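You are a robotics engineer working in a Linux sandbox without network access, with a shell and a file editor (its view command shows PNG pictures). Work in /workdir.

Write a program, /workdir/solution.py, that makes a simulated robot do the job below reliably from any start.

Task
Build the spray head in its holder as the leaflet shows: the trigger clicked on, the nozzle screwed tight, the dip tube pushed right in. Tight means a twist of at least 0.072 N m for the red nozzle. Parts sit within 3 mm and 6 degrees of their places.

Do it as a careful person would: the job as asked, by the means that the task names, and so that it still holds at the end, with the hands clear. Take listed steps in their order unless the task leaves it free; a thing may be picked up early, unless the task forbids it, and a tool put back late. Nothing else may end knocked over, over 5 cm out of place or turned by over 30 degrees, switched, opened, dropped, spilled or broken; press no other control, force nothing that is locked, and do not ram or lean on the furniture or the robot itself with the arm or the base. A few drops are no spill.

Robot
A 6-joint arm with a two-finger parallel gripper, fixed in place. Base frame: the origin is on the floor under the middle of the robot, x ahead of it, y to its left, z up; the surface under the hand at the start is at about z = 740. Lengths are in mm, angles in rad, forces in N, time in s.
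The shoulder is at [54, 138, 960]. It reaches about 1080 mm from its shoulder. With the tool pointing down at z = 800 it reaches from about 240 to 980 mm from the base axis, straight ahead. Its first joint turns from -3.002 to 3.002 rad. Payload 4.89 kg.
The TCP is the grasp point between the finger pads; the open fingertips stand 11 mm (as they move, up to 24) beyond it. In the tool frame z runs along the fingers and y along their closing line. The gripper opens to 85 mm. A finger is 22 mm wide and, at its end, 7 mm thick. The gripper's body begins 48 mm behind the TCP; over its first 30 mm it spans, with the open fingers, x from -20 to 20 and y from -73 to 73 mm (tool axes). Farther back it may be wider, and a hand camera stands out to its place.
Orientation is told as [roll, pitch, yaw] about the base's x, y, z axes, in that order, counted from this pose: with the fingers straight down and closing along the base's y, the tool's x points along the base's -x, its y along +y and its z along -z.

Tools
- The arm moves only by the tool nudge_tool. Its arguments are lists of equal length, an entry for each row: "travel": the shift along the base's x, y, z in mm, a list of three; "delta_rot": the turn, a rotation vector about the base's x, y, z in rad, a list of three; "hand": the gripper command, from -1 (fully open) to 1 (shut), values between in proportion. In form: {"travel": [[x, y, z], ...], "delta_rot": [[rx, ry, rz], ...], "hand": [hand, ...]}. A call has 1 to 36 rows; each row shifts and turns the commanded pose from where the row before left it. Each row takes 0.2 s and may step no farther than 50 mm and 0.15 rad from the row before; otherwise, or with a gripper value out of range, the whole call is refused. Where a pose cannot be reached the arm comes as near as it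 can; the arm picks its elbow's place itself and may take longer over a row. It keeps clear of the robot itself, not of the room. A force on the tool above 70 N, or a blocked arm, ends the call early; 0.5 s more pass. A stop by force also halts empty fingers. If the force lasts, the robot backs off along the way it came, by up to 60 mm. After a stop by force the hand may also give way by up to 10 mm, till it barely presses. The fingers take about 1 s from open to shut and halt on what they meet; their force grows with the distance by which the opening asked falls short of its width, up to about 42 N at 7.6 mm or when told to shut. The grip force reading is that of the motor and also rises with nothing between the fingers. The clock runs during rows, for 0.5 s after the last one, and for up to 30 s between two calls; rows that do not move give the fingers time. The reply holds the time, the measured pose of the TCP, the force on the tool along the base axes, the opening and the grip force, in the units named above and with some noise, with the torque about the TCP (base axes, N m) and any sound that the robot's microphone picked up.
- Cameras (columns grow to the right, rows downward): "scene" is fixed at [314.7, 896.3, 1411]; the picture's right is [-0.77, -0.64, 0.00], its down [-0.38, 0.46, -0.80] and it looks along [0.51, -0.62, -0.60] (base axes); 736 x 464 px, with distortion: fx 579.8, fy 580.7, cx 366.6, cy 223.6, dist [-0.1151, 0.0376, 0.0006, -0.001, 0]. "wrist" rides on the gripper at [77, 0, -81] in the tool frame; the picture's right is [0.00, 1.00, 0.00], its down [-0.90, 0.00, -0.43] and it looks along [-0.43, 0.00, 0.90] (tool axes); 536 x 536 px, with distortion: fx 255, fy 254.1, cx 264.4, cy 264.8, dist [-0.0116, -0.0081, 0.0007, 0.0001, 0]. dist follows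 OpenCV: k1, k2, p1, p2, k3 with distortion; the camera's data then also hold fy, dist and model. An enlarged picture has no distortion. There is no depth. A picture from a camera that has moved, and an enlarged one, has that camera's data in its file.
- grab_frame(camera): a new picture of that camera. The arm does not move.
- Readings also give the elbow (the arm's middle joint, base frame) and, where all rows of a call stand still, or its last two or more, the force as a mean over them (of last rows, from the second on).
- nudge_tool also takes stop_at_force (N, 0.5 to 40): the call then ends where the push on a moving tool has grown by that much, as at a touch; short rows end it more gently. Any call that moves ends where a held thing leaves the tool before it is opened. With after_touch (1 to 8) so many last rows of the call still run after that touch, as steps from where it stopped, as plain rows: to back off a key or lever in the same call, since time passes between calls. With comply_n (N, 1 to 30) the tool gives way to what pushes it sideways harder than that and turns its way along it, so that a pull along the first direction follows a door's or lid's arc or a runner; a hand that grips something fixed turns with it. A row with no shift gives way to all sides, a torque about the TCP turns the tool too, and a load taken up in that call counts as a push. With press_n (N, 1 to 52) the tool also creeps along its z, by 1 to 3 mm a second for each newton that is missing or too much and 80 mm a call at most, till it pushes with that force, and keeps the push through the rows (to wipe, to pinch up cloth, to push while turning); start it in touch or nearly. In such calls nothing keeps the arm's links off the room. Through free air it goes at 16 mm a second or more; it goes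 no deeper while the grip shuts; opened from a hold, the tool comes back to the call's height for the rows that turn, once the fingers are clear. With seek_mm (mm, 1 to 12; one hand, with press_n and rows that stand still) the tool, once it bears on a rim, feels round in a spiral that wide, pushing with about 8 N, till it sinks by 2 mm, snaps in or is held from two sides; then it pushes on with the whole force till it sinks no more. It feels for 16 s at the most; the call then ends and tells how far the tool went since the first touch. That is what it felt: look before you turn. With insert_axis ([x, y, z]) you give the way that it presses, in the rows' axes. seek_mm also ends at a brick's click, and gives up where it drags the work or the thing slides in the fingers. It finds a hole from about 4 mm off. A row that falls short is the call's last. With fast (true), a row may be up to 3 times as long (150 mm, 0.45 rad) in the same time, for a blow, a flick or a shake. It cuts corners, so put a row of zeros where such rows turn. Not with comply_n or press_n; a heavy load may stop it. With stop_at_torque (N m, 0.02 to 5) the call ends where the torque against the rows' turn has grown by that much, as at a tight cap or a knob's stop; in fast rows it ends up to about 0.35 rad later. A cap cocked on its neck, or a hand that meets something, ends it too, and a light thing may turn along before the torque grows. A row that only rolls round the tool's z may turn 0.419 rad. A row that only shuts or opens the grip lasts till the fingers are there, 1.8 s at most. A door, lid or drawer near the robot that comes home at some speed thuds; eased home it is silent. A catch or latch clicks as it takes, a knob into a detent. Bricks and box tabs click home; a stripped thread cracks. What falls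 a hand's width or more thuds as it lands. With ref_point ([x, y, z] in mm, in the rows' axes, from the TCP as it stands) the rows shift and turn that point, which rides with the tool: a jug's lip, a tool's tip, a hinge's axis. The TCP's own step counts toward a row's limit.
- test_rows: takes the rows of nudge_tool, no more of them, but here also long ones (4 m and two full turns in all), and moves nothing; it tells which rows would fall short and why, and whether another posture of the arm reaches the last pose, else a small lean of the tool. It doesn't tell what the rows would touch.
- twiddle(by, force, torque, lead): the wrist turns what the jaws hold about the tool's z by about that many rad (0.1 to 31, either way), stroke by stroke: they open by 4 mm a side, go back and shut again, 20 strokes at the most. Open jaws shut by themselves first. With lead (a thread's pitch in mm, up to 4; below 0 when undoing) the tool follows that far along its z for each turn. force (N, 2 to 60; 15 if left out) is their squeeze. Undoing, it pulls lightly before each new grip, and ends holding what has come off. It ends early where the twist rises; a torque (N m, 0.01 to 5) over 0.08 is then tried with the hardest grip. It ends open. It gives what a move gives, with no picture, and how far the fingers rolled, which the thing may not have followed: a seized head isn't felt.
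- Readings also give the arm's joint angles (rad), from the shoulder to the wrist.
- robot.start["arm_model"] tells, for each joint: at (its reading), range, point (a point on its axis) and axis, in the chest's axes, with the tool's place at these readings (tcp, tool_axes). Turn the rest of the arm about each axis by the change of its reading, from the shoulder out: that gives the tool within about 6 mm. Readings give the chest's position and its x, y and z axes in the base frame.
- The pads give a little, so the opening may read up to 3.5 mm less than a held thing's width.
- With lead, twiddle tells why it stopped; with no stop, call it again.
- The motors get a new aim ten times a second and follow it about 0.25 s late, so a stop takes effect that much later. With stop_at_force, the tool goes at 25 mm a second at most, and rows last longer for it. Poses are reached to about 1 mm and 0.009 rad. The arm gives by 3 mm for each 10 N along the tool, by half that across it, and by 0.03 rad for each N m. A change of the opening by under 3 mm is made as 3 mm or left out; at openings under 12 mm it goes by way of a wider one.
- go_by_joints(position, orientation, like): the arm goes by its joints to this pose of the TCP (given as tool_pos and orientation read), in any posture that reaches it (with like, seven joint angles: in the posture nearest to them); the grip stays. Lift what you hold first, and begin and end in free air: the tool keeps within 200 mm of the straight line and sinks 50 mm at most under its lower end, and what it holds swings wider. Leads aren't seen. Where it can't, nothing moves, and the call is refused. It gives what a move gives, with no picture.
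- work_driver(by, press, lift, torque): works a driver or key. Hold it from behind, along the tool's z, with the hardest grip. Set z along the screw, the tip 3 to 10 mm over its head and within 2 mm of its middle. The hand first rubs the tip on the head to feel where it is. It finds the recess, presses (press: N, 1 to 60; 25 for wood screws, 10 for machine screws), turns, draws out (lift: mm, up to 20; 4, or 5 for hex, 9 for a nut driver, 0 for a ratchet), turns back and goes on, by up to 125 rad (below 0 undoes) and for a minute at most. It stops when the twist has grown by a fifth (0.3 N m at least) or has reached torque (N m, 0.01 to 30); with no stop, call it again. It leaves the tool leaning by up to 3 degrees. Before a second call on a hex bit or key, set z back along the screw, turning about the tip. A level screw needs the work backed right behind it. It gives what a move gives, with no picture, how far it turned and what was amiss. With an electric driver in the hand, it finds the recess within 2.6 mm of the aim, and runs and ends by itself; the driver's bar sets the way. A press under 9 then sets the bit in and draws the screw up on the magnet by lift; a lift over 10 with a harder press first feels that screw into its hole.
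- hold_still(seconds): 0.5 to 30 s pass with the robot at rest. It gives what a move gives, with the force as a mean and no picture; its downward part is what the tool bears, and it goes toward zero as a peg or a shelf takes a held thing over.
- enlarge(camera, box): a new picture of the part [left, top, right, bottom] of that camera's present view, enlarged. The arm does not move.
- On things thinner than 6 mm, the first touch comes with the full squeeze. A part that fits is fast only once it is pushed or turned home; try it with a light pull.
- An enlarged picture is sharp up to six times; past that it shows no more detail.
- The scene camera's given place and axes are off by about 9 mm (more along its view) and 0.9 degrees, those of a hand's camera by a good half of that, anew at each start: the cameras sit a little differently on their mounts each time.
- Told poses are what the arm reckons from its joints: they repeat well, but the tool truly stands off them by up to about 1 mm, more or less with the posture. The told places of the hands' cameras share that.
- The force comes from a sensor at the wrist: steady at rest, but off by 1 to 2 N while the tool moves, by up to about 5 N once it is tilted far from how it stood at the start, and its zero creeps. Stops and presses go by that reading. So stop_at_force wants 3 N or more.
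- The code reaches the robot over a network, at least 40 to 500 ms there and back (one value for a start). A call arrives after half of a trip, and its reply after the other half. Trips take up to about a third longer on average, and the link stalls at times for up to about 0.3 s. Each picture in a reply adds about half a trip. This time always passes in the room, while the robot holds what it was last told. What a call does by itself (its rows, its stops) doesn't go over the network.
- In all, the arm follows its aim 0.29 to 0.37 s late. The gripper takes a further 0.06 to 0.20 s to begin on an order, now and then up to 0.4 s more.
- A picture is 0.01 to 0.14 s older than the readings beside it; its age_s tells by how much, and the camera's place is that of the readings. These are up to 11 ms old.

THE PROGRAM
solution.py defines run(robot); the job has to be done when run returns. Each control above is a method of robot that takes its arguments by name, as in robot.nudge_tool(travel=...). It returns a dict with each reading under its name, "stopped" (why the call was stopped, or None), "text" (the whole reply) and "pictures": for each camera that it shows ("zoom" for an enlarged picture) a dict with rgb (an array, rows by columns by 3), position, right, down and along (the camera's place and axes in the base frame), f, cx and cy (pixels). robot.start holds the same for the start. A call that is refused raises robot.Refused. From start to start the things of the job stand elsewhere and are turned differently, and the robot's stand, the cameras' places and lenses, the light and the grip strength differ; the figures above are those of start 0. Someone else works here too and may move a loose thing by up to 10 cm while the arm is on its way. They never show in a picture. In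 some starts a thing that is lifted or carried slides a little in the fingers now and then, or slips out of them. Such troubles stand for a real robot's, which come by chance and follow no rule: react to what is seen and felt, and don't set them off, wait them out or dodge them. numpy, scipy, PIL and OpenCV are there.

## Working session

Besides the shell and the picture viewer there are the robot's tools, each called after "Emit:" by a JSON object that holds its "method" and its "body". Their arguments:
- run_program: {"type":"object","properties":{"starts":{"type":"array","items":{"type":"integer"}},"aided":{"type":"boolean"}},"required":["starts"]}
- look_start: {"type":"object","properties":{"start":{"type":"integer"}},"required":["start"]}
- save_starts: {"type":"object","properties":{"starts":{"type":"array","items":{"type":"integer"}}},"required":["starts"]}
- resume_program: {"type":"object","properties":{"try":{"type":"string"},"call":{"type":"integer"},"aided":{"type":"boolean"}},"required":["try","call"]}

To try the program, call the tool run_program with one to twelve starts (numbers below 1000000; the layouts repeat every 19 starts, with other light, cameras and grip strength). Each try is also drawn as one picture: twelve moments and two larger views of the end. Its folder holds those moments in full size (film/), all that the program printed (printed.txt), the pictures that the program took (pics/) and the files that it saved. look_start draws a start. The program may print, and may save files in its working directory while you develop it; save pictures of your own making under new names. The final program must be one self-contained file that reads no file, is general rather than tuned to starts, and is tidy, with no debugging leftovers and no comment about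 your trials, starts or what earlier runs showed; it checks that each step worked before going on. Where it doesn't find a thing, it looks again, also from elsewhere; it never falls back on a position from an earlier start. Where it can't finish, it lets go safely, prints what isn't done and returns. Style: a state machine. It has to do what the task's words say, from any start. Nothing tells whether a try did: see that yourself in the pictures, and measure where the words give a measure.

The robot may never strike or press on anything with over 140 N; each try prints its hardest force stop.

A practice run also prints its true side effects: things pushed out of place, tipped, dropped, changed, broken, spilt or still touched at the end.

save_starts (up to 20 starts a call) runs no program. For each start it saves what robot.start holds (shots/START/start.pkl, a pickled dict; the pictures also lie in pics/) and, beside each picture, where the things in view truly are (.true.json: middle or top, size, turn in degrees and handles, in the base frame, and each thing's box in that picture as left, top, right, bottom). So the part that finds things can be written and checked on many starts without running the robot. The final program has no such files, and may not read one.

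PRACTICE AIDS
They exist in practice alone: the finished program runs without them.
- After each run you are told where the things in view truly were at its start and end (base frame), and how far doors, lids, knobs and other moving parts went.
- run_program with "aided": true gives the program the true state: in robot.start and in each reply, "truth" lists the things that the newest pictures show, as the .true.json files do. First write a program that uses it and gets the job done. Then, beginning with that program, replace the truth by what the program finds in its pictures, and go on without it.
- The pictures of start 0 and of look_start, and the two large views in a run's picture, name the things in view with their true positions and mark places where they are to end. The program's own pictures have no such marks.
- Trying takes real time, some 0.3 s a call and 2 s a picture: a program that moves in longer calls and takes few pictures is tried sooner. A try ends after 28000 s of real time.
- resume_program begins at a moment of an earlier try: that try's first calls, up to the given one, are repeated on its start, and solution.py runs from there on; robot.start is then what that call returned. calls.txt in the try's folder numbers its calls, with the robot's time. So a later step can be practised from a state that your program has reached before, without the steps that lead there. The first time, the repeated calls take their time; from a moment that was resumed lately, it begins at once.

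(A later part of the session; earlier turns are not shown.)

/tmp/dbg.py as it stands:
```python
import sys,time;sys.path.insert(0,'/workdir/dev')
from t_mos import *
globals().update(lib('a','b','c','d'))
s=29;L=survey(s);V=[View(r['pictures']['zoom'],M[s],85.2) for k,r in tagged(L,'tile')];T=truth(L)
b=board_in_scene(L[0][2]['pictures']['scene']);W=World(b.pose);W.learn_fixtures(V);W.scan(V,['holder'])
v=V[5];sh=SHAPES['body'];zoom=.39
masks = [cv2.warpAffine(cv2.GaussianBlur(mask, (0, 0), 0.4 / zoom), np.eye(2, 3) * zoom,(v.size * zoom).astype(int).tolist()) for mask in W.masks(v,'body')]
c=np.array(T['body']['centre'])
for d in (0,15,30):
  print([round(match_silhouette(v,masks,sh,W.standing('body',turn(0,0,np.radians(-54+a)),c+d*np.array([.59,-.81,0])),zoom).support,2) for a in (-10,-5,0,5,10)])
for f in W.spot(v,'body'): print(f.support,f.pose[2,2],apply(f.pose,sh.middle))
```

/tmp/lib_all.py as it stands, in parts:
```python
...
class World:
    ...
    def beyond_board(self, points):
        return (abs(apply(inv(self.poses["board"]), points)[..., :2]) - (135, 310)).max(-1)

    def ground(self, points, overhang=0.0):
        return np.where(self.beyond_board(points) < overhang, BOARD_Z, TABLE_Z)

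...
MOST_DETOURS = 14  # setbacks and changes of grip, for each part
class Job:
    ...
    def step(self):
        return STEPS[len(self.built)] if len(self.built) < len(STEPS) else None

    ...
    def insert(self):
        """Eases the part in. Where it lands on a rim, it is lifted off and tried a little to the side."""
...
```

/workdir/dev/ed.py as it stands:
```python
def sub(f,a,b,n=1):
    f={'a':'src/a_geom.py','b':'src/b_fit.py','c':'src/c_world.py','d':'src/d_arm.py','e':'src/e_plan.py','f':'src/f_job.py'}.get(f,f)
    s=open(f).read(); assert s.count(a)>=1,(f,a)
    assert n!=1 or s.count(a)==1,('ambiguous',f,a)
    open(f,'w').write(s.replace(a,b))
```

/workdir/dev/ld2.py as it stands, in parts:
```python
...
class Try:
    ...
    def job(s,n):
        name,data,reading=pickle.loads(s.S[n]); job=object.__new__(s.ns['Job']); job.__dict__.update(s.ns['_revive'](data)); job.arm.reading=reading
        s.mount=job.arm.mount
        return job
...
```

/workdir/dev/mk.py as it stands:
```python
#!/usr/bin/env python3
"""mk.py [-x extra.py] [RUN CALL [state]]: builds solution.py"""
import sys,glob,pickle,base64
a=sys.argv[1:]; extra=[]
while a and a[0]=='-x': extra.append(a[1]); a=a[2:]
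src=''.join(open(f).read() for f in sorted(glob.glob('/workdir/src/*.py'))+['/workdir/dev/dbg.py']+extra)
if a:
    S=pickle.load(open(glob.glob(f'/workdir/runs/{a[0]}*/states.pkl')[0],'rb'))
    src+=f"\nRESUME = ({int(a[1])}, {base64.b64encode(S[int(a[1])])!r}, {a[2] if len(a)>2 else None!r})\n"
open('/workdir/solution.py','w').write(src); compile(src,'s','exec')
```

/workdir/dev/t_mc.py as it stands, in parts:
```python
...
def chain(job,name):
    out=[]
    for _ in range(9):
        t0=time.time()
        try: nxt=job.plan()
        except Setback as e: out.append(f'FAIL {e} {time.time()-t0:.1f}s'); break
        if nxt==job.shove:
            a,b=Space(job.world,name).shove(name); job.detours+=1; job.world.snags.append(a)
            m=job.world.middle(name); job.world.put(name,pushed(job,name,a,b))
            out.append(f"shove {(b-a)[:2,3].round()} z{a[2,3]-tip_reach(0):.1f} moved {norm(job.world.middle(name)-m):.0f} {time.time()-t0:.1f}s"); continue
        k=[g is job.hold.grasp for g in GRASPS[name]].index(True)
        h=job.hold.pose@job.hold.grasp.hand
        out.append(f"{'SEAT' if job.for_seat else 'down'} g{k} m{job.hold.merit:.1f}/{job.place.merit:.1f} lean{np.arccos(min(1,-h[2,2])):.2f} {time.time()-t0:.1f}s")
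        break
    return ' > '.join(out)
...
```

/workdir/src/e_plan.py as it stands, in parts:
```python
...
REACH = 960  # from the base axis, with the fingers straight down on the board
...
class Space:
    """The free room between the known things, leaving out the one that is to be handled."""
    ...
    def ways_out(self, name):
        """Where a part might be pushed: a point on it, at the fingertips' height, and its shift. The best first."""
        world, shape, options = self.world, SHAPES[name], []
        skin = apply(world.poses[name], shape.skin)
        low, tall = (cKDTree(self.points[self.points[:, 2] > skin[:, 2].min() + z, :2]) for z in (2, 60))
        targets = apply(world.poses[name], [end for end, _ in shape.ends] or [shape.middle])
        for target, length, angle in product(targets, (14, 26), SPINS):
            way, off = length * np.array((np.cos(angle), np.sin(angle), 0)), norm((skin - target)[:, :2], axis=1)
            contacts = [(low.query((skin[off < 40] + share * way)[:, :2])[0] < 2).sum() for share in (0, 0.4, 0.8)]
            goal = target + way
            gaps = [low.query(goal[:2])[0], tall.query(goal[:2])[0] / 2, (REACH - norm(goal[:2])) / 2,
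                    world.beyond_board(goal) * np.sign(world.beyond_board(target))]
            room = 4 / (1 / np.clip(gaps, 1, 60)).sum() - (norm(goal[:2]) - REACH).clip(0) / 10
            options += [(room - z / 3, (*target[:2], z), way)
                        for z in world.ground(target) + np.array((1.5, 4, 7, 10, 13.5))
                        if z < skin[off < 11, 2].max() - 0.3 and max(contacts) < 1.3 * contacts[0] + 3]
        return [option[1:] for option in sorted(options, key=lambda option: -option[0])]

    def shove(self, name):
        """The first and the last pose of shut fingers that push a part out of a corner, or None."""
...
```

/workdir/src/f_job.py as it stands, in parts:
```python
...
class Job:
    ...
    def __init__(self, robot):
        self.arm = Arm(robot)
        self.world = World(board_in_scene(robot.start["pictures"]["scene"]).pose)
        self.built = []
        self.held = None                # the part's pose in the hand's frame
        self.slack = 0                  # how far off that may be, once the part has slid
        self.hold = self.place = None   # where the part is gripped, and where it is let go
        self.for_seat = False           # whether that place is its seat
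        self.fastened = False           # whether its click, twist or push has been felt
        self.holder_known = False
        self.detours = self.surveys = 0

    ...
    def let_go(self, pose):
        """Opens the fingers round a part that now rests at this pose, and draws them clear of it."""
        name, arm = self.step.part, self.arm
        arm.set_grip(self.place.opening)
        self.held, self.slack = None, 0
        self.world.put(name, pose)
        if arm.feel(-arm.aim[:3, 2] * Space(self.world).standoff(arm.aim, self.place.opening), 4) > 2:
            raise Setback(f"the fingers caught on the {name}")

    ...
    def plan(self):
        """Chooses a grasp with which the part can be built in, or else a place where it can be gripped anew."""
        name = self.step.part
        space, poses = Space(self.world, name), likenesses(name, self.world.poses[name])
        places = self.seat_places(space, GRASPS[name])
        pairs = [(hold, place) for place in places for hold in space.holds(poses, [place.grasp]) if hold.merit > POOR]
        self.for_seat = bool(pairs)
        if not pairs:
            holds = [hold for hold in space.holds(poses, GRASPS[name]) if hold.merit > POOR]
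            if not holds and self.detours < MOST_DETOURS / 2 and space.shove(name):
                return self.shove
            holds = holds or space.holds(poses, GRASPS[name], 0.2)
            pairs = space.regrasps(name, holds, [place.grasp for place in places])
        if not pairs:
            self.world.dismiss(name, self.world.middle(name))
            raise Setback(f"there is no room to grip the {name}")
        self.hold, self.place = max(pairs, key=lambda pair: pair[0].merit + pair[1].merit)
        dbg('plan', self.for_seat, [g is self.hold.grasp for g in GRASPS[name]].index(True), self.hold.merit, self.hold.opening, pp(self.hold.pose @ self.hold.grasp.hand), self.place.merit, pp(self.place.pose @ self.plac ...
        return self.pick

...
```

```bash
cd /workdir && python3 - <<'EOF'
import sys; sys.path.insert(0,'dev')
from ed import sub
s=open('src/e_plan.py').read()
a=s.index('            contacts = [(low.query'); b=s.index('        return [option[1:] for option')
s=s[:a]+'''            before, after = (low.query((skin[off < 40] + share * way)[:, :2])[0].min() for share in (0, 1))
            halfway = low.query((skin[off < 40] + way / 2)[:, :2])[0].min()
            goal = target + way
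            gaps = [after + 4, tall.query(goal[:2])[0] / 2, (REACH - norm(goal[:2])) / 2,
                    world.beyond_board(goal) * np.sign(world.beyond_board(target))]
            room = 4 / (1 / np.clip(gaps, 1, 60)).sum() - (norm(goal[:2]) - REACH).clip(0) / 10
            options += [(room - z / 3, (*target[:2], z), way)
                        for z in world.ground(target) + np.array((1.5, 4, 7, 10, 13.5))
                        if z < skin[off < 11, 2].max() - 0.3 and min(halfway, after) > min(before, 4) - 0.5]
'''+s[b:]
s=s.replace('''            before, after = (low.query((skin[off < 40] + share * way)[:, :2])[0].min() for share in (0, 1))
            halfway = low.query((skin[off < 40] + way / 2)[:, :2])[0].min()
            goal = target + way
            gaps = [after + 4,''','''            clear = [low.query((skin[off < 40] + share * way)[:, :2])[0].min() for share in (0, 0.3, 0.6, 1)]
            goal = target + way
            gaps = [clear[-1] + 4,''').replace("min(halfway, after) > min(before, 4) - 0.5","min(clear) > min(clear[0], 3) - 0.5")
open('src/e_plan.py','w').write(s)
sub('f','''            if not holds and self.detours < MOST_DETOURS / 2 and space.shove(name):
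                return self.shove
''','''            self.stroke = space.shove(name) if not holds and self.detours < MOST_DETOURS / 2 else None
            if self.stroke:
                return self.shove
''')
sub('f','''        name, arm = self.step.part, self.arm
        first, last = Space(self.world, name).shove(name)
''','''        name, arm, (first, last) = self.step.part, self.arm, self.stroke
''')
sub('f','''        self.fastened = False           # whether its click, twist or push has been felt
''','''        self.fastened = False           # whether its click, twist or push has been felt
        self.stroke = None              # the first and the last hand pose of a shove
''')
sub('dev/t_mc.py',"a,b=Space(job.world,name).shove(name);","a,b=job.stroke;")
EOF
export OMP_NUM_THREADS=1 OPENBLAS_NUM_THREADS=1
((timeout 570 python3 dev/t_mc.py tube 80 12 21 57 75 76 > /tmp/mc_tube.txt 2>&1;timeout 560 python3 dev/t_mc.py pin 80 13 43 58 70 > /tmp/mc_pin.txt 2>&1) &  (timeout 400 python3 dev/t_mc.py trigger 50 9 10 22 23 32 35 44 46 > /tmp/mc_trigger.txt 2>&1); wait); cat /tmp/mc_tube.txt /tmp/mc_pin.txt /tmp/mc_trigger.txt
```

```text
12 035_start111 [622. 194. 754.] shove [ 26. -15.] z750.2 moved 1 4.5s > shove [ 26. -15.] z752.6 moved 0 1.7s > shove [ 26. -15.] z752.6 moved 0 1.8s > shove [ 26. -15.] z752.7 moved 0 1.9s > shove [ 26. -15.] z752.7 moved 0 2.0s > shove [29. -8.] z750.2 moved 0 2.0s > down g18 m-0.1/11.0 lean0.03 3.3s
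21 035_start120 [637. 284. 754.] shove [ 21. -21.] z752.6 moved 6 2.5s > down g18 m4.1/11.2 lean0.03 2.3s
57 035_start120 [678. 315. 754.] shove [-15. -26.] z755.1 moved 3 6.1s > down g16 m2.7/11.1 lean0.03 1.8s
75 035_start114 [687. 243. 754.] shove [14.  8.] z750.2 moved 1 6.1s > down g31 m1.0/11.1 lean0.42 2.0s
76 035_start115 [571. 230. 754.] down g29 m3.0/12.3 lean0.03 2.8s
tube 5 fail 0 shove 4 seat 0
13 035_start112 [691. 462. 753.] shove [-15.  26.] z758.1 moved 5 5.9s > down g6 m4.4/10.4 lean0.79 3.3s
43 035_start118 [612. 219. 753.] down g15 m1.0/9.3 lean0.40 9.3s
58 035_start121 [870. 449. 753.] shove [-15. -26.] z751.9 moved 24 0.8s > down g9 m5.9/10.3 lean0.00 6.1s
70 035_start121 [846. 476. 753.] shove [  0. -30.] z751.9 moved 19 0.8s > down g9 m1.4/10.6 lean0.00 5.3s
pin 4 fail 0 shove 3 seat 0
9 035_start120 [584. 386. 764.] shove [ 0. 30.] z764.6 moved 25 18.2s > SEAT g0 m6.9/3.9 lean0.00 0.2s
10 035_start121 [746. 574. 756.] shove [-15. -26.] z751.9 moved 19 1.1s > shove [-11. -11.] z751.9 moved 9 3.6s > shove [-29.  -8.] z755.7 moved 25 1.9s > down g19 m-0.2/4.9 lean0.85 0.9s
22 035_start121 [748. 639. 760.] shove [-30.   0.] z752.6 moved 16 2.1s > shove [-29.  -8.] z752.6 moved 16 1.5s > down g30 m5.5/4.0 lean0.00 1.0s
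23 035_start122 [627. 406. 764.] shove [-29.  -8.] z764.6 moved 26 11.3s > SEAT g2 m5.5/2.6 lean0.18 0.3s
32 035_start119 [559. 464. 760.] shove [26. 15.] z750.2 moved 12 1.9s > down g30 m5.9/7.2 lean0.00 4.3s
35 035_start122 [628. 415. 756.] shove [-14.   8.] z761.1 moved 9 24.5s > SEAT g4 m4.5/2.0 lean0.00 0.2s
44 035_start119 [521. 513. 756.] shove [29.  8.] z750.2 moved 27 0.8s > down g15 m6.4/10.6 lean0.00 6.4s
46 035_start121 [773. 629. 760.] shove [-21. -21.] z752.6 moved 17 1.3s > shove [-21. -21.] z751.9 moved 25 1.0s > down g34 m4.9/5.4 lean0.00 0.8s
trigger 8 fail 0 shove 8 seat 0
```

```bash
cd /workdir && python3 dev/mk.py 035_start114 476 && grep -c "" solution.py; export OMP_NUM_THREADS=1 OPENBLAS_NUM_THREADS=1
((python3 dev/t_mc.py spring 100 > /tmp/mc_spring.txt 2>&1; python3 dev/t_mc.py body 60 > /tmp/mc_body.txt 2>&1) &  (python3 dev/t_mc.py piston 100 > /tmp/mc_piston.txt 2>&1; python3 dev/t_mc.py trigger 100 > /tmp/mc_trigger.txt 2>&1) ) > /dev/null 2>&1 &
sed -n 470,480p runs/035_start114/calls.txt | cut -c1-200
```

```text
1911
470 944.3 s enlarge
471 944.7 s enlarge
472 948.4 s nudge_tool
473 949.8 s nudge_tool
474 951.5 s nudge_tool
475 952.9 s nudge_tool
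476 954.1 s nudge_tool
477 956.8 s nudge_tool
478 958.8 s nudge_tool
479 959.0 s enlarge
480 961.1 s enlarge
```

Emit:
{"method": "resume_program", "body": {"try": "035_start114", "call": 476, "aided": true}}

```text
start 114: the program ran to its end; ended at 1158 s after 95 calls; force stops 0; side effects: none; picture: runs/036_start114/film.png
truly, at the start (base frame, mm): spray head holder middle [768.0, 337.0, 772.0], turned 44.0 degrees; pump body middle [829.0, 519.0, 785.0], turned -112.0 degrees; steel spring middle [850.0, 79.0, 756.0], turned 36.0 degrees; blue piston middle [605.0, 269.0, 761.0], turned -31.0 degrees; orange swirl pin middle [779.0, 202.0, 759.0], turned 38.0 degrees; white dip tube middle [679.0, 194.0, 757.0], turned -170.0 degrees; green trigger middle [705.0, 527.0, 757.0], turned 171.0 degrees; red nozzle middle [810.0, 110.0, 760.0], turned -90.0 degrees; blue work board middle [720.0, 370.0, 755.0], turned -90.0 degrees
truly, at the end (base frame, mm): spray head holder middle [768.0, 336.0, 772.0], turned 44.0 degrees; pump body middle [730.0, 300.0, 809.0], turned 44.0 degrees; blue piston middle [729.0, 299.0, 819.0], turned 7.0 degrees; white dip tube middle [803.0, 370.0, 789.0], turned 44.0 degrees; green trigger middle [736.0, 305.0, 834.0], turned 44.0 degrees; red nozzle middle [712.0, 282.0, 844.0], turned 14.0 degrees; blue work board middle [720.0, 370.0, 755.0], turned -90.0 degrees; leaflet middle [997.0, 462.0, 873.0], turned -93.0 degrees
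done: the spray head is built
```

```bash
cd /workdir && grep -v "^\[[0-9]*\]   " runs/036_start114/debug.txt | cut -c1-220 | head -60; grep -n "setback\|HOOK\|AFTER\|STATE put_down\|STATE shove" runs/035_start115/debug.txt runs/035_start121/debug.txt | cut -c1-250
```

```text
[476] STATE find tube t=954 cpu=2
[484] study tube [] 0.879 [785.04 207.02 752.23] x->-93.5 z[-0.933  0.36   0.022] middle [714.16 234.39 753.92] TRUE [713.0, 235.0, 754.0] yaw 159.0 tilt 23
[484] STATE plan tube t=967 cpu=14
[484] STATE shove tube t=967 cpu=15
[484] shove [769.8  193.07 776.17] x->-135.0 z[ 0.308  0.308 -0.9  ] [790.95 214.22 776.17] x->-135.0 z[ 0.308  0.308 -0.9  ]
[490] STATE find tube t=994 cpu=15
[498] study tube [] 0.884 [787.47 212.36 752.45] x->69.9 z[-0.958  0.287  0.021] middle [714.68 234.15 754.02] TRUE [713.0, 234.0, 754.0] yaw 163.0 tilt 158
[498] STATE plan tube t=1007 cpu=27
[498] plan False 19 3.675 13 [780.22 214.53 773.38] x->163.3 z[-0.02   0.006 -1.   ] 11.43 [695.84 454.28 772.71] x->-120.0 z[-0.013 -0.023 -1.   ]
[498] STATE pick tube t=1007 cpu=29
[501] confirm tube False 0.9 [-1.52  0.29  0.  ] 0.001
[501] line up [-1.52  0.28  0.  ] [-0. -0.  0.]
[503] confirm tube False 0.88 [ 0.21 -0.22  0.  ] -0.001
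[503] line up [ 0.22 -0.21  0.  ] [-0. -0. -0.]
[509] gripped 6.0 of 6 short 0.0 standoff 15 [ 0.1 -0.2  1.4] [-0.12, 0.1, 0.06]
[510] STATE put_down tube t=1037 cpu=30
[515] put down [-0.01  0.2   0.7 ]
[517] STATE find tube t=1055 cpu=30
[525] study tube [] 0.91 [700.54 460.89 752.16] x->-1.9 z[-0.503 -0.864  0.023] middle [662.34 395.21 753.89] TRUE [661.0, 395.0, 754.0] yaw -120.0 tilt 158
[525] STATE plan tube t=1067 cpu=39
[525] plan True 1 6.62 15 [676.15 418.95 774.04] x->-120.2 z[-0.011 -0.02  -1.   ] 5.67 [-20.77  -0.    49.  ] x->149.5 z[1. 0. 0.]
[525] STATE pick tube t=1067 cpu=39
[528] confirm tube False 0.95 [-0.74 -0.59 -0.  ] -0.001
[528] line up [-0.77 -0.57 -0.  ] [-0.  0. -0.]
[534] gripped 6.0 of 6 short 0.01 standoff 15 [ 0.1 -0.6  0.7] [0.09, 0.02, -0.02]
[535] STATE carry tube t=1092 cpu=39
[537] in hand tube 0.75 [ 0.25 -0.02 -0.  ] [ 0. -0. -0.]
[537] in hand tube 0.55 [ 0.87 -0.01  0.54] [ 0.   -0.03 -0.  ]
[542] in hand tube 0.74 [-0.02 -0.05 -0.  ] [ 0. -0. -0.]
[542] in hand tube 0.74 [ 0.57 -0.07  0.48] [-0.01 -0.02 -0.  ]
[543] confirm holder False 0.8 [-0.33 -0.37  0.  ] 0.005
[543] line up [-0.46 -0.2   0.  ] [-0. -0.  0.]
[544] STATE lay_tube tube t=1110 cpu=42
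[547] lay 0 0.0 [-0.3  1.2  1. ]
[547] STATE insert tube t=1117 cpu=42
[549] insert 0 0 0 out 3.316 [-0.3  2.   0.8]
[549] STATE push_tube tube t=1123 cpu=42
[550] press [-0.9 -0.6  0. ] -0.487 [-0.2  1.2  0.8] [0.01, 0.13, 0.05] 6.0
[551] press [-1.5 -1.2 -0.5] -0.496 [-0.7  1.7  1.3] [0.02, 0.07, 0.08] 6.0
[552] press [-2.4 -2.1 -1.1] -0.918 [-0.9  1.3  0.2] [-0.03, 0.1, 0.07] 6.0
[553] press [-2.8 -2.5 -0.9] 1.283 [1.2 2.3 1. ] [0.04, 0.06, 0.05] 6.0
[554] press [-2.9 -2.6 -0.6] 2.91 [2.4 3.4 1.5] [0.0, 0.02, 0.03] 6.0
[555] press [-2.7 -3.1  0.2] 5.951 [4.6 5.5 1.4] [-0.01, 0.02, -0.04] 6.0
[556] press [-2.7 -3.2  0.2] 5.598 [4.4 5.2 1.3] [0.0, 0.01, -0.02] 5.7
[557] press [-3.1 -3.2  0.5] 9.072 [7.4 7.1 1.8] [0.01, -0.03, -0.01] 5.7
[558] STATE release tube t=1133 cpu=42
[560] STATE inspect tube t=1137 cpu=42
[567] base 0.721 [0.7  0.09 0.  ] -0.003
[567] AFTER tube 0.907 0.814 [-0.77  0.18] [-0.57] 0.002 True TRUE [803.0, 370.0, 789.0] yaw 44.0 tilt 157 TRUE [730.0, 300.0, 809.0] yaw 44.0 tilt 0
[567] STATE find  t=1150 cpu=44
[567] STATE finish  t=1150 cpu=44
[571] FINAL body 0.756 0.614 TRUE [730.0, 300.0, 809.0] yaw 44.0 tilt 0
[571] FINAL trigger 0.821 0.646 TRUE [736.0, 305.0, 834.0] yaw 44.0 tilt 0
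[571] FINAL nozzle 0.659 0.703 TRUE [712.0, 282.0, 844.0] yaw 14.0 tilt 0
[571] FINAL TRUE [768.0, 336.0, 772.0] yaw 44.0 tilt 0 TRUE [803.0, 370.0, 789.0] yaw 44.0 tilt 157
runs/035_start115/debug.txt:35:[57] AFTER body 0.85 0.754 [-0.29 -0.13] [-0.01] 0.004 False TRUE [617.0, 256.0, 809.0] yaw 125.0 tilt 0 TRUE [617.0, 256.0, 809.0] yaw 125.0 tilt 0
runs/035_start115/debug.txt:43:[67] setback: the spring has moved
runs/035_start115/debug.txt:60:[94] HOOK dropped spring 0.16 [563.3  43.8 859.2] 0.0 TRUE [616.0, 44.0, 756.0] yaw 94.0 tilt 0
runs/035_start115/debug.txt:61:[94] setback: the part has left the fingers
runs/035_start115/debug.txt:85:[128] AFTER spring 0.748 0.618 [2.   0.94] [0.42] 0.03 False TRUE [616.0, 256.0, 800.0] yaw 47.0 tilt 0 TRUE [617.0, 256.0, 809.0] yaw 125.0 tilt 0
runs/035_start115/debug.txt:107:[160] AFTER piston 0.922 0.673 [ 0.2  -0.51] [0.04] 0.008 False TRUE [617.0, 257.0, 819.0] yaw 147.0 tilt 0 TRUE [617.0, 257.0, 809.0] yaw 125.0 tilt 0
runs/035_start115/debug.txt:120:[180] HOOK dropped trigger 0.94 [624.4 252.  946.3] 0.0 TRUE [672.0, 328.0, 757.0] yaw 158.0 tilt 21
runs/035_start115/debug.txt:121:[180] setback: the part has left the fingers
runs/035_start115/debug.txt:125:[188] AFTER trigger 0.425 0.111 [-1.4  -0.52] [-2.78] 0.032 False TRUE [672.0, 328.0, 757.0] yaw 158.0 tilt 21 TRUE [617.0, 257.0, 809.0] yaw 125.0 tilt 0
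runs/035_start115/debug.txt:127:[194] AFTER trigger 0.419 0.119 [2.08 1.31] [-1.73] 0.023 False TRUE [672.0, 328.0, 757.0] yaw 158.0 tilt 21 TRUE [617.0, 257.0, 809.0] yaw 125.0 tilt 0
runs/035_start115/debug.txt:128:[194] setback: the trigger is not in its place
runs/035_start115/debug.txt:178:[263] AFTER trigger 0.85 0.62 [-2.67  0.33] [1.31] 0.009 False TRUE [613.0, 260.0, 836.0] yaw 126.0 tilt 0 TRUE [616.0, 257.0, 809.0] yaw 125.0 tilt 0
runs/035_start115/debug.txt:180:[269] AFTER trigger 0.851 0.661 [-2.71  0.22] [1.04] 0.005 False TRUE [613.0, 260.0, 836.0] yaw 126.0 tilt 0 TRUE [616.0, 257.0, 809.0] yaw 125.0 tilt 0
runs/035_start115/debug.txt:181:[269] setback: the trigger is not home
runs/035_start115/debug.txt:246:[355] AFTER trigger 0.859 0.622 [0.11 0.03] [0.16] 0.005 True TRUE [613.0, 264.0, 834.0] yaw 125.0 tilt 0 TRUE [617.0, 258.0, 809.0] yaw 125.0 tilt 0
runs/035_start115/debug.txt:259:[375] HOOK dropped pin 0.48 [656.1 146.4 906. ] 0.0 TRUE [654.0, 147.0, 759.0] yaw -132.0 tilt 0
runs/035_start115/debug.txt:260:[375] setback: the part has left the fingers
runs/035_start115/debug.txt:283:[410] AFTER pin 0.767 0.627 [ 0.03 -0.5 ] [0.13] 0.003 False TRUE [632.0, 238.0, 841.0] yaw -120.0 tilt 0 TRUE [617.0, 258.0, 809.0] yaw 125.0 tilt 0
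runs/035_start115/debug.txt:296:[430] HOOK dropped nozzle 0.16 [733.   26.1 863.9] 0.0 TRUE [727.0, 51.0, 759.0] yaw 167.0 tilt 88
runs/035_start115/debug.txt:297:[430] setback: the part has left the fingers
runs/035_start115/debug.txt:309:[447] STATE put_down nozzle t=876 cpu=135
runs/035_start115/debug.txt:336:[489] AFTER nozzle 0.68 0.647 [-0.38 -0.07] [0.36] 0.046 True TRUE [631.0, 237.0, 844.0] yaw 132.0 tilt 0 TRUE [616.0, 257.0, 809.0] yaw 127.0 tilt 0
runs/035_start115/debug.txt:346:[504] STATE put_down tube t=1054 cpu=154
runs/035_start115/debug.txt:380:[557] AFTER tube 0.886 0.756 [0.09 0.46] [0.13] 0.013 True TRUE [559.0, 339.0, 789.0] yaw 126.0 tilt 0 TRUE [618.0, 257.0, 809.0] yaw 125.0 tilt 0
runs/035_start121/debug.txt:23:[39] STATE put_down body t=85 cpu=34
runs/035_start121/debug.txt:47:[81] AFTER body 0.803 0.717 [ 0.87 -0.27] [-0.19] 0.004 False TRUE [791.0, 471.0, 809.0] yaw -90.0 tilt 0 TRUE [791.0, 471.0, 809.0] yaw -90.0 tilt 0
runs/035_start121/debug.txt:60:[101] HOOK dropped spring 0.73 [777.1 386.8 904.5] 0.0 TRUE [776.0, 385.0, 764.0] yaw 97.0 tilt 0
runs/035_start121/debug.txt:61:[101] setback: the part has left the fingers
runs/035_start121/debug.txt:86:[137] AFTER spring 0.695 0.561 [ 1.28 -0.99] [0.79] 0.052 False TRUE [790.0, 471.0, 800.0] yaw 170.0 tilt 0 TRUE [791.0, 471.0, 809.0] yaw -90.0 tilt 0
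runs/035_start121/debug.txt:99:[159] HOOK dropped piston 0.43 [825.3 306.8 885.9] 0.0 TRUE [788.0, 288.0, 757.0] yaw 132.0 tilt 90
runs/035_start121/debug.txt:100:[159] setback: the part has left the fingers
runs/035_start121/debug.txt:112:[176] STATE put_down piston t=333 cpu=73
runs/035_start121/debug.txt:125:[201] STATE put_down piston t=382 cpu=80
runs/035_start121/debug.txt:149:[242] AFTER piston 0.659 0.552 [ 0.33 -0.02] [0.53] 0.006 False TRUE [791.0, 472.0, 819.0] yaw 171.0 tilt 0 TRUE [791.0, 471.0, 809.0] yaw -90.0 tilt 0
runs/035_start121/debug.txt:163:[262] HOOK dropped trigger 0.84 [773.4 523.1 938.6] 0.0 TRUE [665.0, 481.0, 759.0] yaw -42.0 tilt 90
runs/035_start121/debug.txt:164:[262] setback: the part has left the fingers
runs/035_start121/debug.txt:177:[281] STATE put_down trigger t=541 cpu=108
runs/035_start121/debug.txt:190:[304] STATE put_down trigger t=594 cpu=119
runs/035_start121/debug.txt:203:[327] STATE put_down trigger t=643 cpu=130
runs/035_start121/debug.txt:216:[350] STATE put_down trigger t=692 cpu=141
runs/035_start121/debug.txt:229:[373] STATE put_down trigger t=739 cpu=151
runs/035_start121/debug.txt:241:[396] STATE put_down trigger t=787 cpu=162
runs/035_start121/debug.txt:254:[419] STATE put_down trigger t=834 cpu=172
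runs/035_start121/debug.txt:267:[442] STATE put_down trigger t=878 cpu=179
runs/035_start121/debug.txt:280:[465] STATE put_down trigger t=923 cpu=187
runs/035_start121/debug.txt:293:[488] STATE put_down trigger t=968 cpu=196
runs/035_start121/debug.txt:305:[511] STATE put_down trigger t=1013 cpu=203
runs/035_start121/debug.txt:318:[534] STATE put_down trigger t=1058 cpu=211
runs/035_start121/debug.txt:331:[557] STATE put_down trigger t=1100 cpu=217
runs/035_start121/debug.txt:370:[613] AFTER trigger 0.665 0.567 [0.14 0.32] [-0.45] 0.015 True TRUE [791.0, 464.0, 834.0] yaw -90.0 tilt 0 TRUE [790.0, 471.0, 809.0] yaw -90.0 tilt 0
runs/035_start121/debug.txt:392:[645] AFTER pin 0.492 0.476 [ 0.29 -0.34] [-0.97] 0.017 False TRUE [791.0, 496.0, 841.0] yaw 157.0 tilt 0 TRUE [791.0, 471.0, 809.0] yaw -90.0 tilt 0
runs/035_start121/debug.txt:406:[662] setback: the part has left the fingers
runs/035_start121/debug.txt:433:[698] AFTER nozzle 0.575 0.586 [-0.17 -0.63] [-0.02] 0.021 True TRUE [790.0, 497.0, 844.0] yaw -177.0 tilt 0 TRUE [791.0, 472.0, 809.0] yaw -89.0 tilt 0
runs/035_start121/debug.txt:465:[743] AFTER tube 0.714 0.708 [-0.09 -0.47] [-0.36] 0.009 True TRUE [790.0, 371.0, 789.0] yaw -90.0 tilt 0 TRUE [791.0, 473.0, 809.0] yaw -90.0 tilt 0
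```

```bash
cd /workdir && sed -n 163,372p runs/035_start121/debug.txt | grep "study\|plan \(True\|False\)\|put down\|gripped" | cut -c1-230; sed -n 128,246p runs/035_start115/debug.txt | grep -v "examine\|scan" | cut -c1-200
```

```text
[273] study trigger [] 0.677 [658.89 504.93 760.62] x->-41.3 z[-0.66  -0.752  0.009] middle [664.72 479.85 758.97] TRUE [665.0, 481.0, 759.0] yaw -42.0 tilt 90
[273] plan False 36 6.029 14.2 [677.02 466.14 782.76] x->123.7 z[-0.07   0.049 -0.996] 6.13 [671.08 467.89 776.94] x->-115.6 z[ 0.603 -0.348 -0.717]
[280] gripped 6.8 of 5.2 short 0.0 standoff 15 [1.  0.3 1.2] [-0.07, 0.13, 0.03]
[286] put down [-0.22  0.22  0.69]
[296] study trigger [] 0.712 [672.3  419.32 760.77] x->84.1 z[ 0.995 -0.102 -0.004] middle [689.36 438.62 759.15] TRUE [689.0, 440.0, 759.0] yaw 83.0 tilt 90
[296] plan False 36 6.409 14.2 [693.69 456.29 783.11] x->-110.8 z[-0.011 -0.073 -0.997] 6.874 [671.08 467.89 776.94] x->-115.6 z[ 0.603 -0.348 -0.717]
[303] gripped 6.5 of 5.2 short 0.0 standoff 15 [ 0.5 -0.4  0.3] [0.08, 0.1, 0.0]
[309] put down [ 0.03 -0.72  1.46]
[319] study trigger [] 0.701 [672.7  420.15 760.66] x->84.5 z[ 0.995 -0.096 -0.005] middle [689.63 439.56 759.01] TRUE [689.0, 440.0, 759.0] yaw 84.0 tilt 90
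[319] plan False 36 6.404 14.2 [693.86 457.28 782.96] x->-110.4 z[-0.012 -0.074 -0.997] 6.873 [671.08 467.89 776.94] x->-115.6 z[ 0.603 -0.348 -0.717]
[326] gripped 6.5 of 5.2 short 0.0 standoff 15 [0.9 0.6 1. ] [-0.07, 0.13, -0.01]
[332] put down [-0.29 -0.49  1.77]
[342] study trigger [] 0.714 [671.92 420.16 760.52] x->84.2 z[ 0.995 -0.102 -0.009] middle [688.96 439.48 758.99] TRUE [689.0, 440.0, 759.0] yaw 83.0 tilt 90
[342] plan False 36 6.429 14.2 [693.38 456.96 783.08] x->-110.8 z[-0.015 -0.065 -0.998] 6.876 [671.08 467.89 776.94] x->-115.6 z[ 0.603 -0.348 -0.717]
[349] gripped 6.5 of 5.2 short 0.0 standoff 15 [0.5 0.  0.7] [0.02, 0.08, 0.0]
[355] put down [ 0.1  -0.24  1.45]
[365] study trigger [] 0.734 [671.91 420.88 760.35] x->83.8 z[ 0.994 -0.108  0.006] middle [689.09 440.09 759.14] TRUE [689.0, 441.0, 759.0] yaw 83.0 tilt 90
[365] plan False 36 6.447 14.2 [693.25 457.48 783.34] x->-111.1 z[-0.001 -0.062 -0.998] 6.88 [671.08 467.89 776.94] x->-115.6 z[ 0.603 -0.348 -0.717]
[372] gripped 6.5 of 5.2 short 0.0 standoff 15 [ 0.9 -0.2  1.1] [0.03, 0.12, 0.0]
[378] put down [-0.07  0.05  1.31]
[388] study trigger [] 0.723 [671.67 420.7  760.64] x->83.2 z[ 0.993 -0.117  0.002] middle [689.03 439.74 759.1 ] TRUE [689.0, 441.0, 759.0] yaw 82.0 tilt 90
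[388] plan False 36 6.417 14.2 [693.48 457.37 783.07] x->-111.7 z[-0.007 -0.074 -0.997] 6.883 [671.08 467.89 776.94] x->-115.6 z[ 0.603 -0.348 -0.717]
[395] gripped 6.5 of 5.2 short 0.0 standoff 15 [ 0.5 -0.2  0.5] [0.04, 0.08, -0.02]
[401] put down [0.23 0.16 1.52]
[411] study trigger [] 0.687 [672.8  420.94 760.51] x->84.3 z[ 0.995 -0.1   -0.007] middle [689.81 440.28 758.9 ] TRUE [689.0, 441.0, 759.0] yaw 83.0 tilt 90
[411] plan False 36 6.415 14.2 [694.17 457.9  782.9 ] x->-110.6 z[-0.014 -0.07  -0.997] 6.874 [671.08 467.89 776.94] x->-115.6 z[ 0.603 -0.348 -0.717]
[418] gripped 6.5 of 5.2 short 0.0 standoff 15 [-0.1  0.   1.3] [0.03, -0.02, 0.0]
[424] put down [0.04 0.33 1.61]
[434] study trigger [] 0.731 [672.17 421.45 760.53] x->83.7 z[ 0.994 -0.11  -0.009] middle [689.37 440.64 759.05] TRUE [689.0, 441.0, 759.0] yaw 83.0 tilt 90
[434] plan False 36 6.442 14.2 [693.92 458.02 783.19] x->-111.2 z[-0.016 -0.062 -0.998] 6.879 [671.08 467.89 776.94] x->-115.6 z[ 0.603 -0.348 -0.717]
[441] gripped 6.5 of 5.2 short 0.0 standoff 15 [0.5 0.1 0.7] [0.0, 0.06, -0.01]
[447] put down [-0.07  0.08  1.53]
[457] study trigger [] 0.74 [672.07 421.19 760.57] x->83.4 z[ 0.993 -0.116 -0.012] middle [689.38 440.27 759.05] TRUE [689.0, 441.0, 759.0] yaw 83.0 tilt 90
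[457] plan False 36 6.442 14.2 [694.11 457.62 783.17] x->-111.5 z[-0.019 -0.062 -0.998] 6.88 [671.08 467.89 776.94] x->-115.6 z[ 0.603 -0.348 -0.717]
[464] gripped 6.5 of 5.2 short 0.0 standoff 15 [0.  0.  1.3] [0.05, 0.04, -0.01]
[470] put down [-0.2   0.43  1.16]
[480] study trigger [] 0.704 [672.39 420.73 760.64] x->84.5 z[ 0.995 -0.097 -0.004] middle [689.34 440.13 759.07] TRUE [689.0, 441.0, 759.0] yaw 84.0 tilt 90
[480] plan False 36 6.413 14.2 [693.57 457.77 783.07] x->-110.5 z[-0.011 -0.071 -0.997] 6.875 [671.08 467.89 776.94] x->-115.6 z[ 0.603 -0.348 -0.717]
[487] gripped 6.5 of 5.2 short 0.0 standoff 15 [-0.2 -0.8  1. ] [0.13, -0.02, -0.01]
[493] put down [0.08 0.66 1.2 ]
[503] study trigger [] 0.728 [672.59 421.51 760.59] x->84.8 z[ 0.996 -0.091  0.002] middle [689.44 441.   759.07] TRUE [689.0, 442.0, 759.0] yaw 84.0 tilt 90
[503] plan False 36 6.407 14.2 [693.42 458.73 783.05] x->-110.2 z[-0.005 -0.074 -0.997] 6.875 [671.08 467.89 776.94] x->-115.6 z[ 0.603 -0.348 -0.717]
[510] gripped 6.5 of 5.2 short 0.0 standoff 15 [-0.3 -0.2  1.1] [0.07, -0.05, 0.0]
[516] put down [-0.18  0.04  3.47]
[526] study trigger [] 0.68 [673.97 420.89 760.35] x->86.2 z[ 0.998 -0.066  0.007] middle [690.34 440.81 759.17] TRUE [690.0, 442.0, 759.0] yaw 86.0 tilt 90
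[526] plan False 36 6.429 14.2 [693.74 458.34 783.39] x->-108.8 z[ 0.003 -0.062 -0.998] 6.863 [671.08 467.89 776.94] x->-115.6 z[ 0.603 -0.348 -0.717]
[533] gripped 6.5 of 5.2 short 0.0 standoff 15 [0.7 0.6 0.8] [-0.07, 0.08, -0.02]
[539] put down [-0.26 -0.02  1.38]
[549] study trigger [] 0.716 [671.19 421.07 760.35] x->83.1 z[ 0.993 -0.12   0.008] middle [688.61 440.07 759.16] TRUE [688.0, 441.0, 759.0] yaw 82.0 tilt 90
[549] plan False 36 6.453 14.2 [692.94 457.41 783.37] x->-111.8 z[ 0.    -0.062 -0.998] 6.886 [671.08 467.89 776.94] x->-115.6 z[ 0.603 -0.348 -0.717]
[556] gripped 6.5 of 5.2 short 0.0 standoff 15 [ 0.5 -0.2  0.4] [0.05, 0.06, -0.02]
[562] put down [ 0.27  0.03 -1.69]
[572] study trigger [] 0.835 [657.98 430.18 749.37] x->53.6 z[0.203 0.293 0.934] middle [672.65 450.38 755.9 ] TRUE [672.0, 451.0, 757.0] yaw 54.0 tilt 21
[572] plan True 0 5.699 32.2 [659.14 432.25 778.  ] x->-126.4 z[-0.203 -0.293 -0.934] 3.084 [-8.    0.   27.58] x->180.0 z[ 0. -0. -1.]
[579] gripped 23.2 of 23.2 short 0.0 standoff 23 [0.4 0.3 1.6] [0.07, 0.01, 0.01]
[194] setback: the trigger is not in its place
[194] STATE find trigger t=406 cpu=74
[201] study holder [] 0.908 [587.66 299.66 748.7 ] x->125.1 z[-0.  0.  1.] middle [587.66 299.66 771.6 ] TRUE [586.0, 299.0, 772.0] yaw 125.0 tilt 0
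[208] study trigger [] 0.9 [696.72 319.97 749.71] x->158.5 z[-0.336  0.139  0.932] middle [673.47 329.21 756.06] TRUE [672.0, 328.0, 757.0] yaw 158.0 tilt 21
[208] STATE plan trigger t=434 cpu=86
[208] plan True 2 5.197 32.2 [698.18 319.58 779.49] x->-21.5 z[ 0.175 -0.075 -0.982] 2.49 [-12.22   0.    27.2 ] x->180.0 z[ 0.179 -0.    -0.984]
[208] STATE pick trigger t=434 cpu=87
[211] confirm trigger False 0.87 [-2.67  0.35 -0.  ] 0.0
[211] line up [-2.67  0.35 -0.  ] [0. 0. 0.]
[213] confirm trigger False 0.79 [0.87 0.07 0.  ] -0.0
[213] line up [0.87 0.07 0.  ] [ 0. -0. -0.]
[217] gripped 23.2 of 23.2 short 0.0 standoff 23 [ 0.3 -0.1  0.3] [-0.02, 0.03, -0.01]
[218] STATE carry trigger t=461 cpu=87
[219] in hand trigger 0.89 [-2.12 -0.24  0.  ] [0. 0. 0.]
[219] in hand trigger 0.86 [-1.13 -0.2  -0.16] [-0.   -0.02  0.  ]
[222] in hand trigger 0.85 [ 0.91  0.15 -0.  ] [-0.  0.  0.]
[222] in hand trigger 0.8 [ 2.15  0.14 -1.01] [-0.01 -0.02  0.  ]
[223] confirm body True 0.94 [-0.57  0.33 -0.  ] -0.0
[223] line up [-0.92  1.18  0.16] [ 0. -0.  0.]
[225] in hand trigger 0.85 [-0.01 -0.05 -0.  ] [ 0.01  0.   -0.  ]
[225] in hand trigger 0.77 [ 1.04 -0.09 -0.84] [ 0.   -0.02 -0.  ]
[226] confirm body True 0.93 [ 0.21  0.09 -0.  ] -0.0
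[226] line up [ 0.29  0.14 -0.  ] [-0.01  0.01  0.  ]
[227] STATE insert trigger t=474 cpu=89
[229]   stopped: stopped in row 27: the force on the tool changed by as much as was asked; the commanded pose now lies on the row's line, as far along as the tool got
[231] insert 0 0 0 out 10.664 [0.8 1.6 1.5]
[233] in hand trigger 0.86 [ 0.01  0.03 -0.  ] [ 0. -0.  0.]
[233] in hand trigger 0.83 [0.28 0.   0.05] [ 0.01 -0.02  0.  ]
[235]   stopped: stopped in row 8: the force on the tool changed by as much as was asked; the commanded pose now lies on the row's line, as far along as the tool got
[237] insert 0 -0.7 0 out 24.461 [1.3 1.1 1.1]
[239] in hand trigger 0.85 [-0.   -0.01 -0.  ] [ 0.  0. -0.]
[239] in hand trigger 0.81 [ 1.26 -0.   -0.85] [-0.01 -0.01 -0.  ]
[242] insert 0 0.7 0 out 0.065 [1.1 1.1 1. ]
[242] STATE click_trigger trigger t=505 cpu=90
[243] press [ 0.1  0.  -0.2] 3.903 [0.4 0.9 4.9] [-0.14, 0.14, 0.05] 22.8
[244] press [ 0.   0.  -0.3] 6.098 [1.5 0.2 7.1] [-0.13, 0.11, 0.05] 22.8
[245] press [ 0.2  0.1 -0.4] 8.505 [-0.3  0.8  9.5] [-0.13, 0.19, 0.04] 22.8
[246] press [ 0.2  0.  -0.5] 12.904 [ 0.  -0.3 13.9] [-0.11, 0.18, 0.05] 22.8
[247] press [ 0.3  0.1 -0.6] 15.206 [-0.5 -0.3 16.2] [-0.12, 0.21, 0.04] 22.8
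[248] press [ 0.4  0.1 -0.7] 19.608 [-1.1 -0.2 20.6] [-0.15, 0.28, 0.05] 22.8
[249] press [ 0.3  0.1 -1.1] 21.711 [-1.9 -0.2 22.7] [-0.17, 0.24, 0.04] 22.8
[250] press [ 0.8 -0.3 -1.8] 24.211 [-1.9 -0.8 25.2] [-0.08, 0.39, 0.07] 22.8
[251] press [ 1.  -0.3 -1.8] 28.915 [-3.1 -0.9 29.9] [-0.07, 0.42, 0.07] 22.8
[252] press [ 1.2 -0.3 -1.9] 31.017 [-3.6 -1.  32. ] [-0.06, 0.43, 0.08] 22.8
[253] press [ 1.3 -0.3 -1.9] 35.212 [-2.2 -2.1 36.2] [-0.03, 0.46, 0.08] 23.2
[254] STATE release trigger t=521 cpu=90
[256] STATE inspect trigger t=526 cpu=90
[263] base 0.816 [-0.43  0.15 -0.  ] 0.002
[263] AFTER trigger 0.85 0.62 [-2.67  0.33] [1.31] 0.009 False TRUE [613.0, 260.0, 836.0] yaw 126.0 tilt 0 TRUE [616.0, 257.0, 809.0] yaw 125.0 tilt 0
[269] base 0.824 [-0.09 -0.16 -0.  ] -0.001
[269] AFTER trigger 0.851 0.661 [-2.71  0.22] [1.04] 0.005 False TRUE [613.0, 260.0, 836.0] yaw 126.0 tilt 0 TRUE [616.0, 257.0, 809.0] yaw 125.0 tilt 0
[269] setback: the trigger is not home
[269] STATE plan trigger t=549 cpu=97
[269] plan True 0 3.055 28.7 [630.83 237.45 849.11] x->-54.3 z[ 0.007 -0.003 -1.   ] 3.081 [-8.    0.   27.58] x->-180.0 z[ 0.  0. -1.]
[269] STATE pick trigger t=549 cpu=97
[272] confirm trigger False 0.9 [-0.24  0.47 -0.  ] 0.0
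[272] line up [-0.24  0.47 -0.  ] [0. 0. 0.]
[276] gripped 22.8 of 23.2 short 0.0 standoff 31 [0.3 0.4 0.6] [-0.05, 0.04, 0.01]
[278] STATE carry trigger t=575 cpu=97
[279] in hand trigger 0.82 [-0.07  0.04 -0.  ] [-0.01  0.   -0.  ]
[279] in hand trigger 0.83 [ 0.77  0.05 -0.85] [-0.01  0.01  0.  ]
[282] in hand trigger 0.8 [ 0.04  0.   -0.  ] [-0.01  0.   -0.  ]
[282] in hand trigger 0.84 [ 0.84  0.02 -0.95] [-0.01  0.01 -0.  ]
[283] confirm body True 0.82 [ 0.79  0.29 -0.  ] 0.0
[283] line up [ 0.25  0.78 -1.28] [ 0.01 -0.   -0.  ]
[285] in hand trigger 0.85 [-0.08  0.03 -0.  ] [0. 0. 0.]
[285] in hand trigger 0.82 [ 0.04 -0.01  0.03] [-0. -0. -0.]
[286] confirm body True 0.82 [-0.22  0.06  0.  ] 0.0
[286] line up [-0.14  0.02  0.  ] [-0.  0.  0.]
[287] STATE insert trigger t=586 cpu=99
[289]   stopped: stopped in row 11: the force on the tool changed by as much as was asked; the commanded pose now lies on the row's line, as far along as the tool got
[291] insert 0 0 0 out 26.988 [0.3 0.  1.2]
[293] in hand trigger 0.85 [ 0.13 -0.01  0.  ] [0. 0. 0.]
[293] in hand trigger 0.85 [ 0.02 -0.01 -0.06] [-0.   -0.01 -0.  ]
[295]   stopped: stopped in row 6: the force on the tool changed by as much as was asked; the commanded pose now lies on the row's line, as far along as the tool got
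[297] insert 0 -0.7 0 out 27.188 [0.8 0.1 0.7]
[299] in hand trigger 0.87 [-0.01  0.03  0.  ] [0. 0. 0.]
[299] in hand trigger 0.84 [-0.58 -0.01  0.57] [-0.   -0.01 -0.  ]
[301]   stopped: stopped in row 20: the force on the tool changed by as much as was asked; the commanded pose now lies on the row's line, as far along as the tool got
[303] insert 0 0.7 0 out 13.089 [0.7 0.4 1.1]
[305] in hand trigger 0.85 [-0.13 -0.   -0.  ] [-0.  0.  0.]
[305] in hand trigger 0.83 [ 0.08 -0.04 -0.19] [-0.01  0.    0.  ]
[307]   stopped: stopped in row 6: the force on the tool changed by as much as was asked; the commanded pose now lies on the row's line, as far along as the tool got
[309] insert 1 0 0 out 27.089 [0.5 0.3 0.8]
[311] in hand trigger 0.86 [ 0.13 -0.01 -0.  ] [-0. -0. -0.]
[311] in hand trigger 0.84 [-0.6  -0.05  0.53] [-0.01 -0.02 -0.  ]
[313]   stopped: stopped in row 6: the force on the tool changed by as much as was asked; the commanded pose now lies on the row's line, as far along as the tool got
[315] insert -1 0 0 out 26.886 [0.4 0.7 0.8]
[317] in hand trigger 0.85 [-0.05 -0.01 -0.  ] [-0.  0.  0.]
[317] in hand trigger 0.86 [ 0.07 -0.03 -0.04] [-0. -0. -0.]
[319]   stopped: stopped in row 6: the force on the tool changed by as much as was asked; the commanded pose now lies on the row's line, as far along as the tool got
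[321] insert 0 -1.4 0 out 26.882 [ 0.8 -0.3  1.2]
[323] in hand trigger 0.84 [-0.01  0.01 -0.  ] [-0.  0.  0.]
[323] in hand trigger 0.84 [-0.09 -0.03 -0.02] [-0.   -0.01 -0.  ]
[325]   stopped: stopped in row 20: the force on the tool changed by as much as was asked; the commanded pose now lies on the row's line, as far along as the tool got
[327] insert 0 1.4 0 out 12.893 [ 0.5 -0.1  1.2]
[329] in hand trigger 0.84 [-0.23 -0.03 -0.  ] [ 0.  0. -0.]
[329] in hand trigger 0.82 [-0.03 -0.06  0.03] [-0.  0. -0.]
[331]   stopped: stopped in row 20: the force on the tool changed by as much as was asked; the commanded pose now lies on the row's line, as far along as the tool got
[333]   stopped: stopped in row 15: the force on the tool changed by as much as was asked; the commanded pose now lies on the row's line, as far along as the tool got
[335] insert 1.8 0.4 0 out 2.994 [ 1.1 -1.   3.5]
[335] STATE click_trigger trigger t=663 cpu=103
[336] press [0.  0.1 0. ] 0.101 [ 0.9 -1.2  3.6] [-0.07, 0.1, 0.01] 22.8
[337] press [ 0.4  0.1 -0.4] 3.3 [ 1.  -2.7  6.8] [-0.21, 0.17, 0.01] 22.8
[338] press [ 0.2 -0.1 -0.8] 7.202 [ 0.6 -2.1 10.7] [-0.23, 0.18, 0.01] 22.8
[339] press [ 0.4  0.  -1. ] 9.704 [-0.1 -2.1 13.2] [-0.29, 0.21, 0.01] 22.8
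[340] press [ 0.6  0.  -1.2] 13.907 [-0.7 -1.8 17.4] [-0.31, 0.25, -0.01] 22.8
[341] press [ 0.7 -0.1 -1.3] 16.507 [-0.9 -1.9 20. ] [-0.27, 0.27, -0.01] 22.8
[342] press [ 0.9 -0.1 -1.4] 18.808 [-1.1 -1.5 22.3] [-0.2, 0.26, -0.02] 22.8
[343] press [ 1.1  0.1 -1.4] 22.511 [-1.9 -2.  26. ] [-0.21, 0.36, 0.0] 22.8
[344] press [ 1.4  0.1 -1.6] 25.113 [-2.6 -1.8 28.6] [-0.14, 0.33, 0.0] 23.2
[345]   TEXT heard: snap
[345] press [ 0.9 -0.1 -2.6] 27.212 [-2.3 -3.6 30.7] [-0.23, 0.42, 0.02] 23.2
[346] STATE release trigger t=678 cpu=103
[348] STATE inspect trigger t=682 cpu=103
[355] base 0.829 [ 0.16  0.82 -0.  ] 0.001
[355] AFTER trigger 0.859 0.622 [0.11 0.03] [0.16] 0.005 True TRUE [613.0, 264.0, 834.0] yaw 125.0 tilt 0 TRUE [617.0, 258.0, 809.0] yaw 125.0 tilt 0
```

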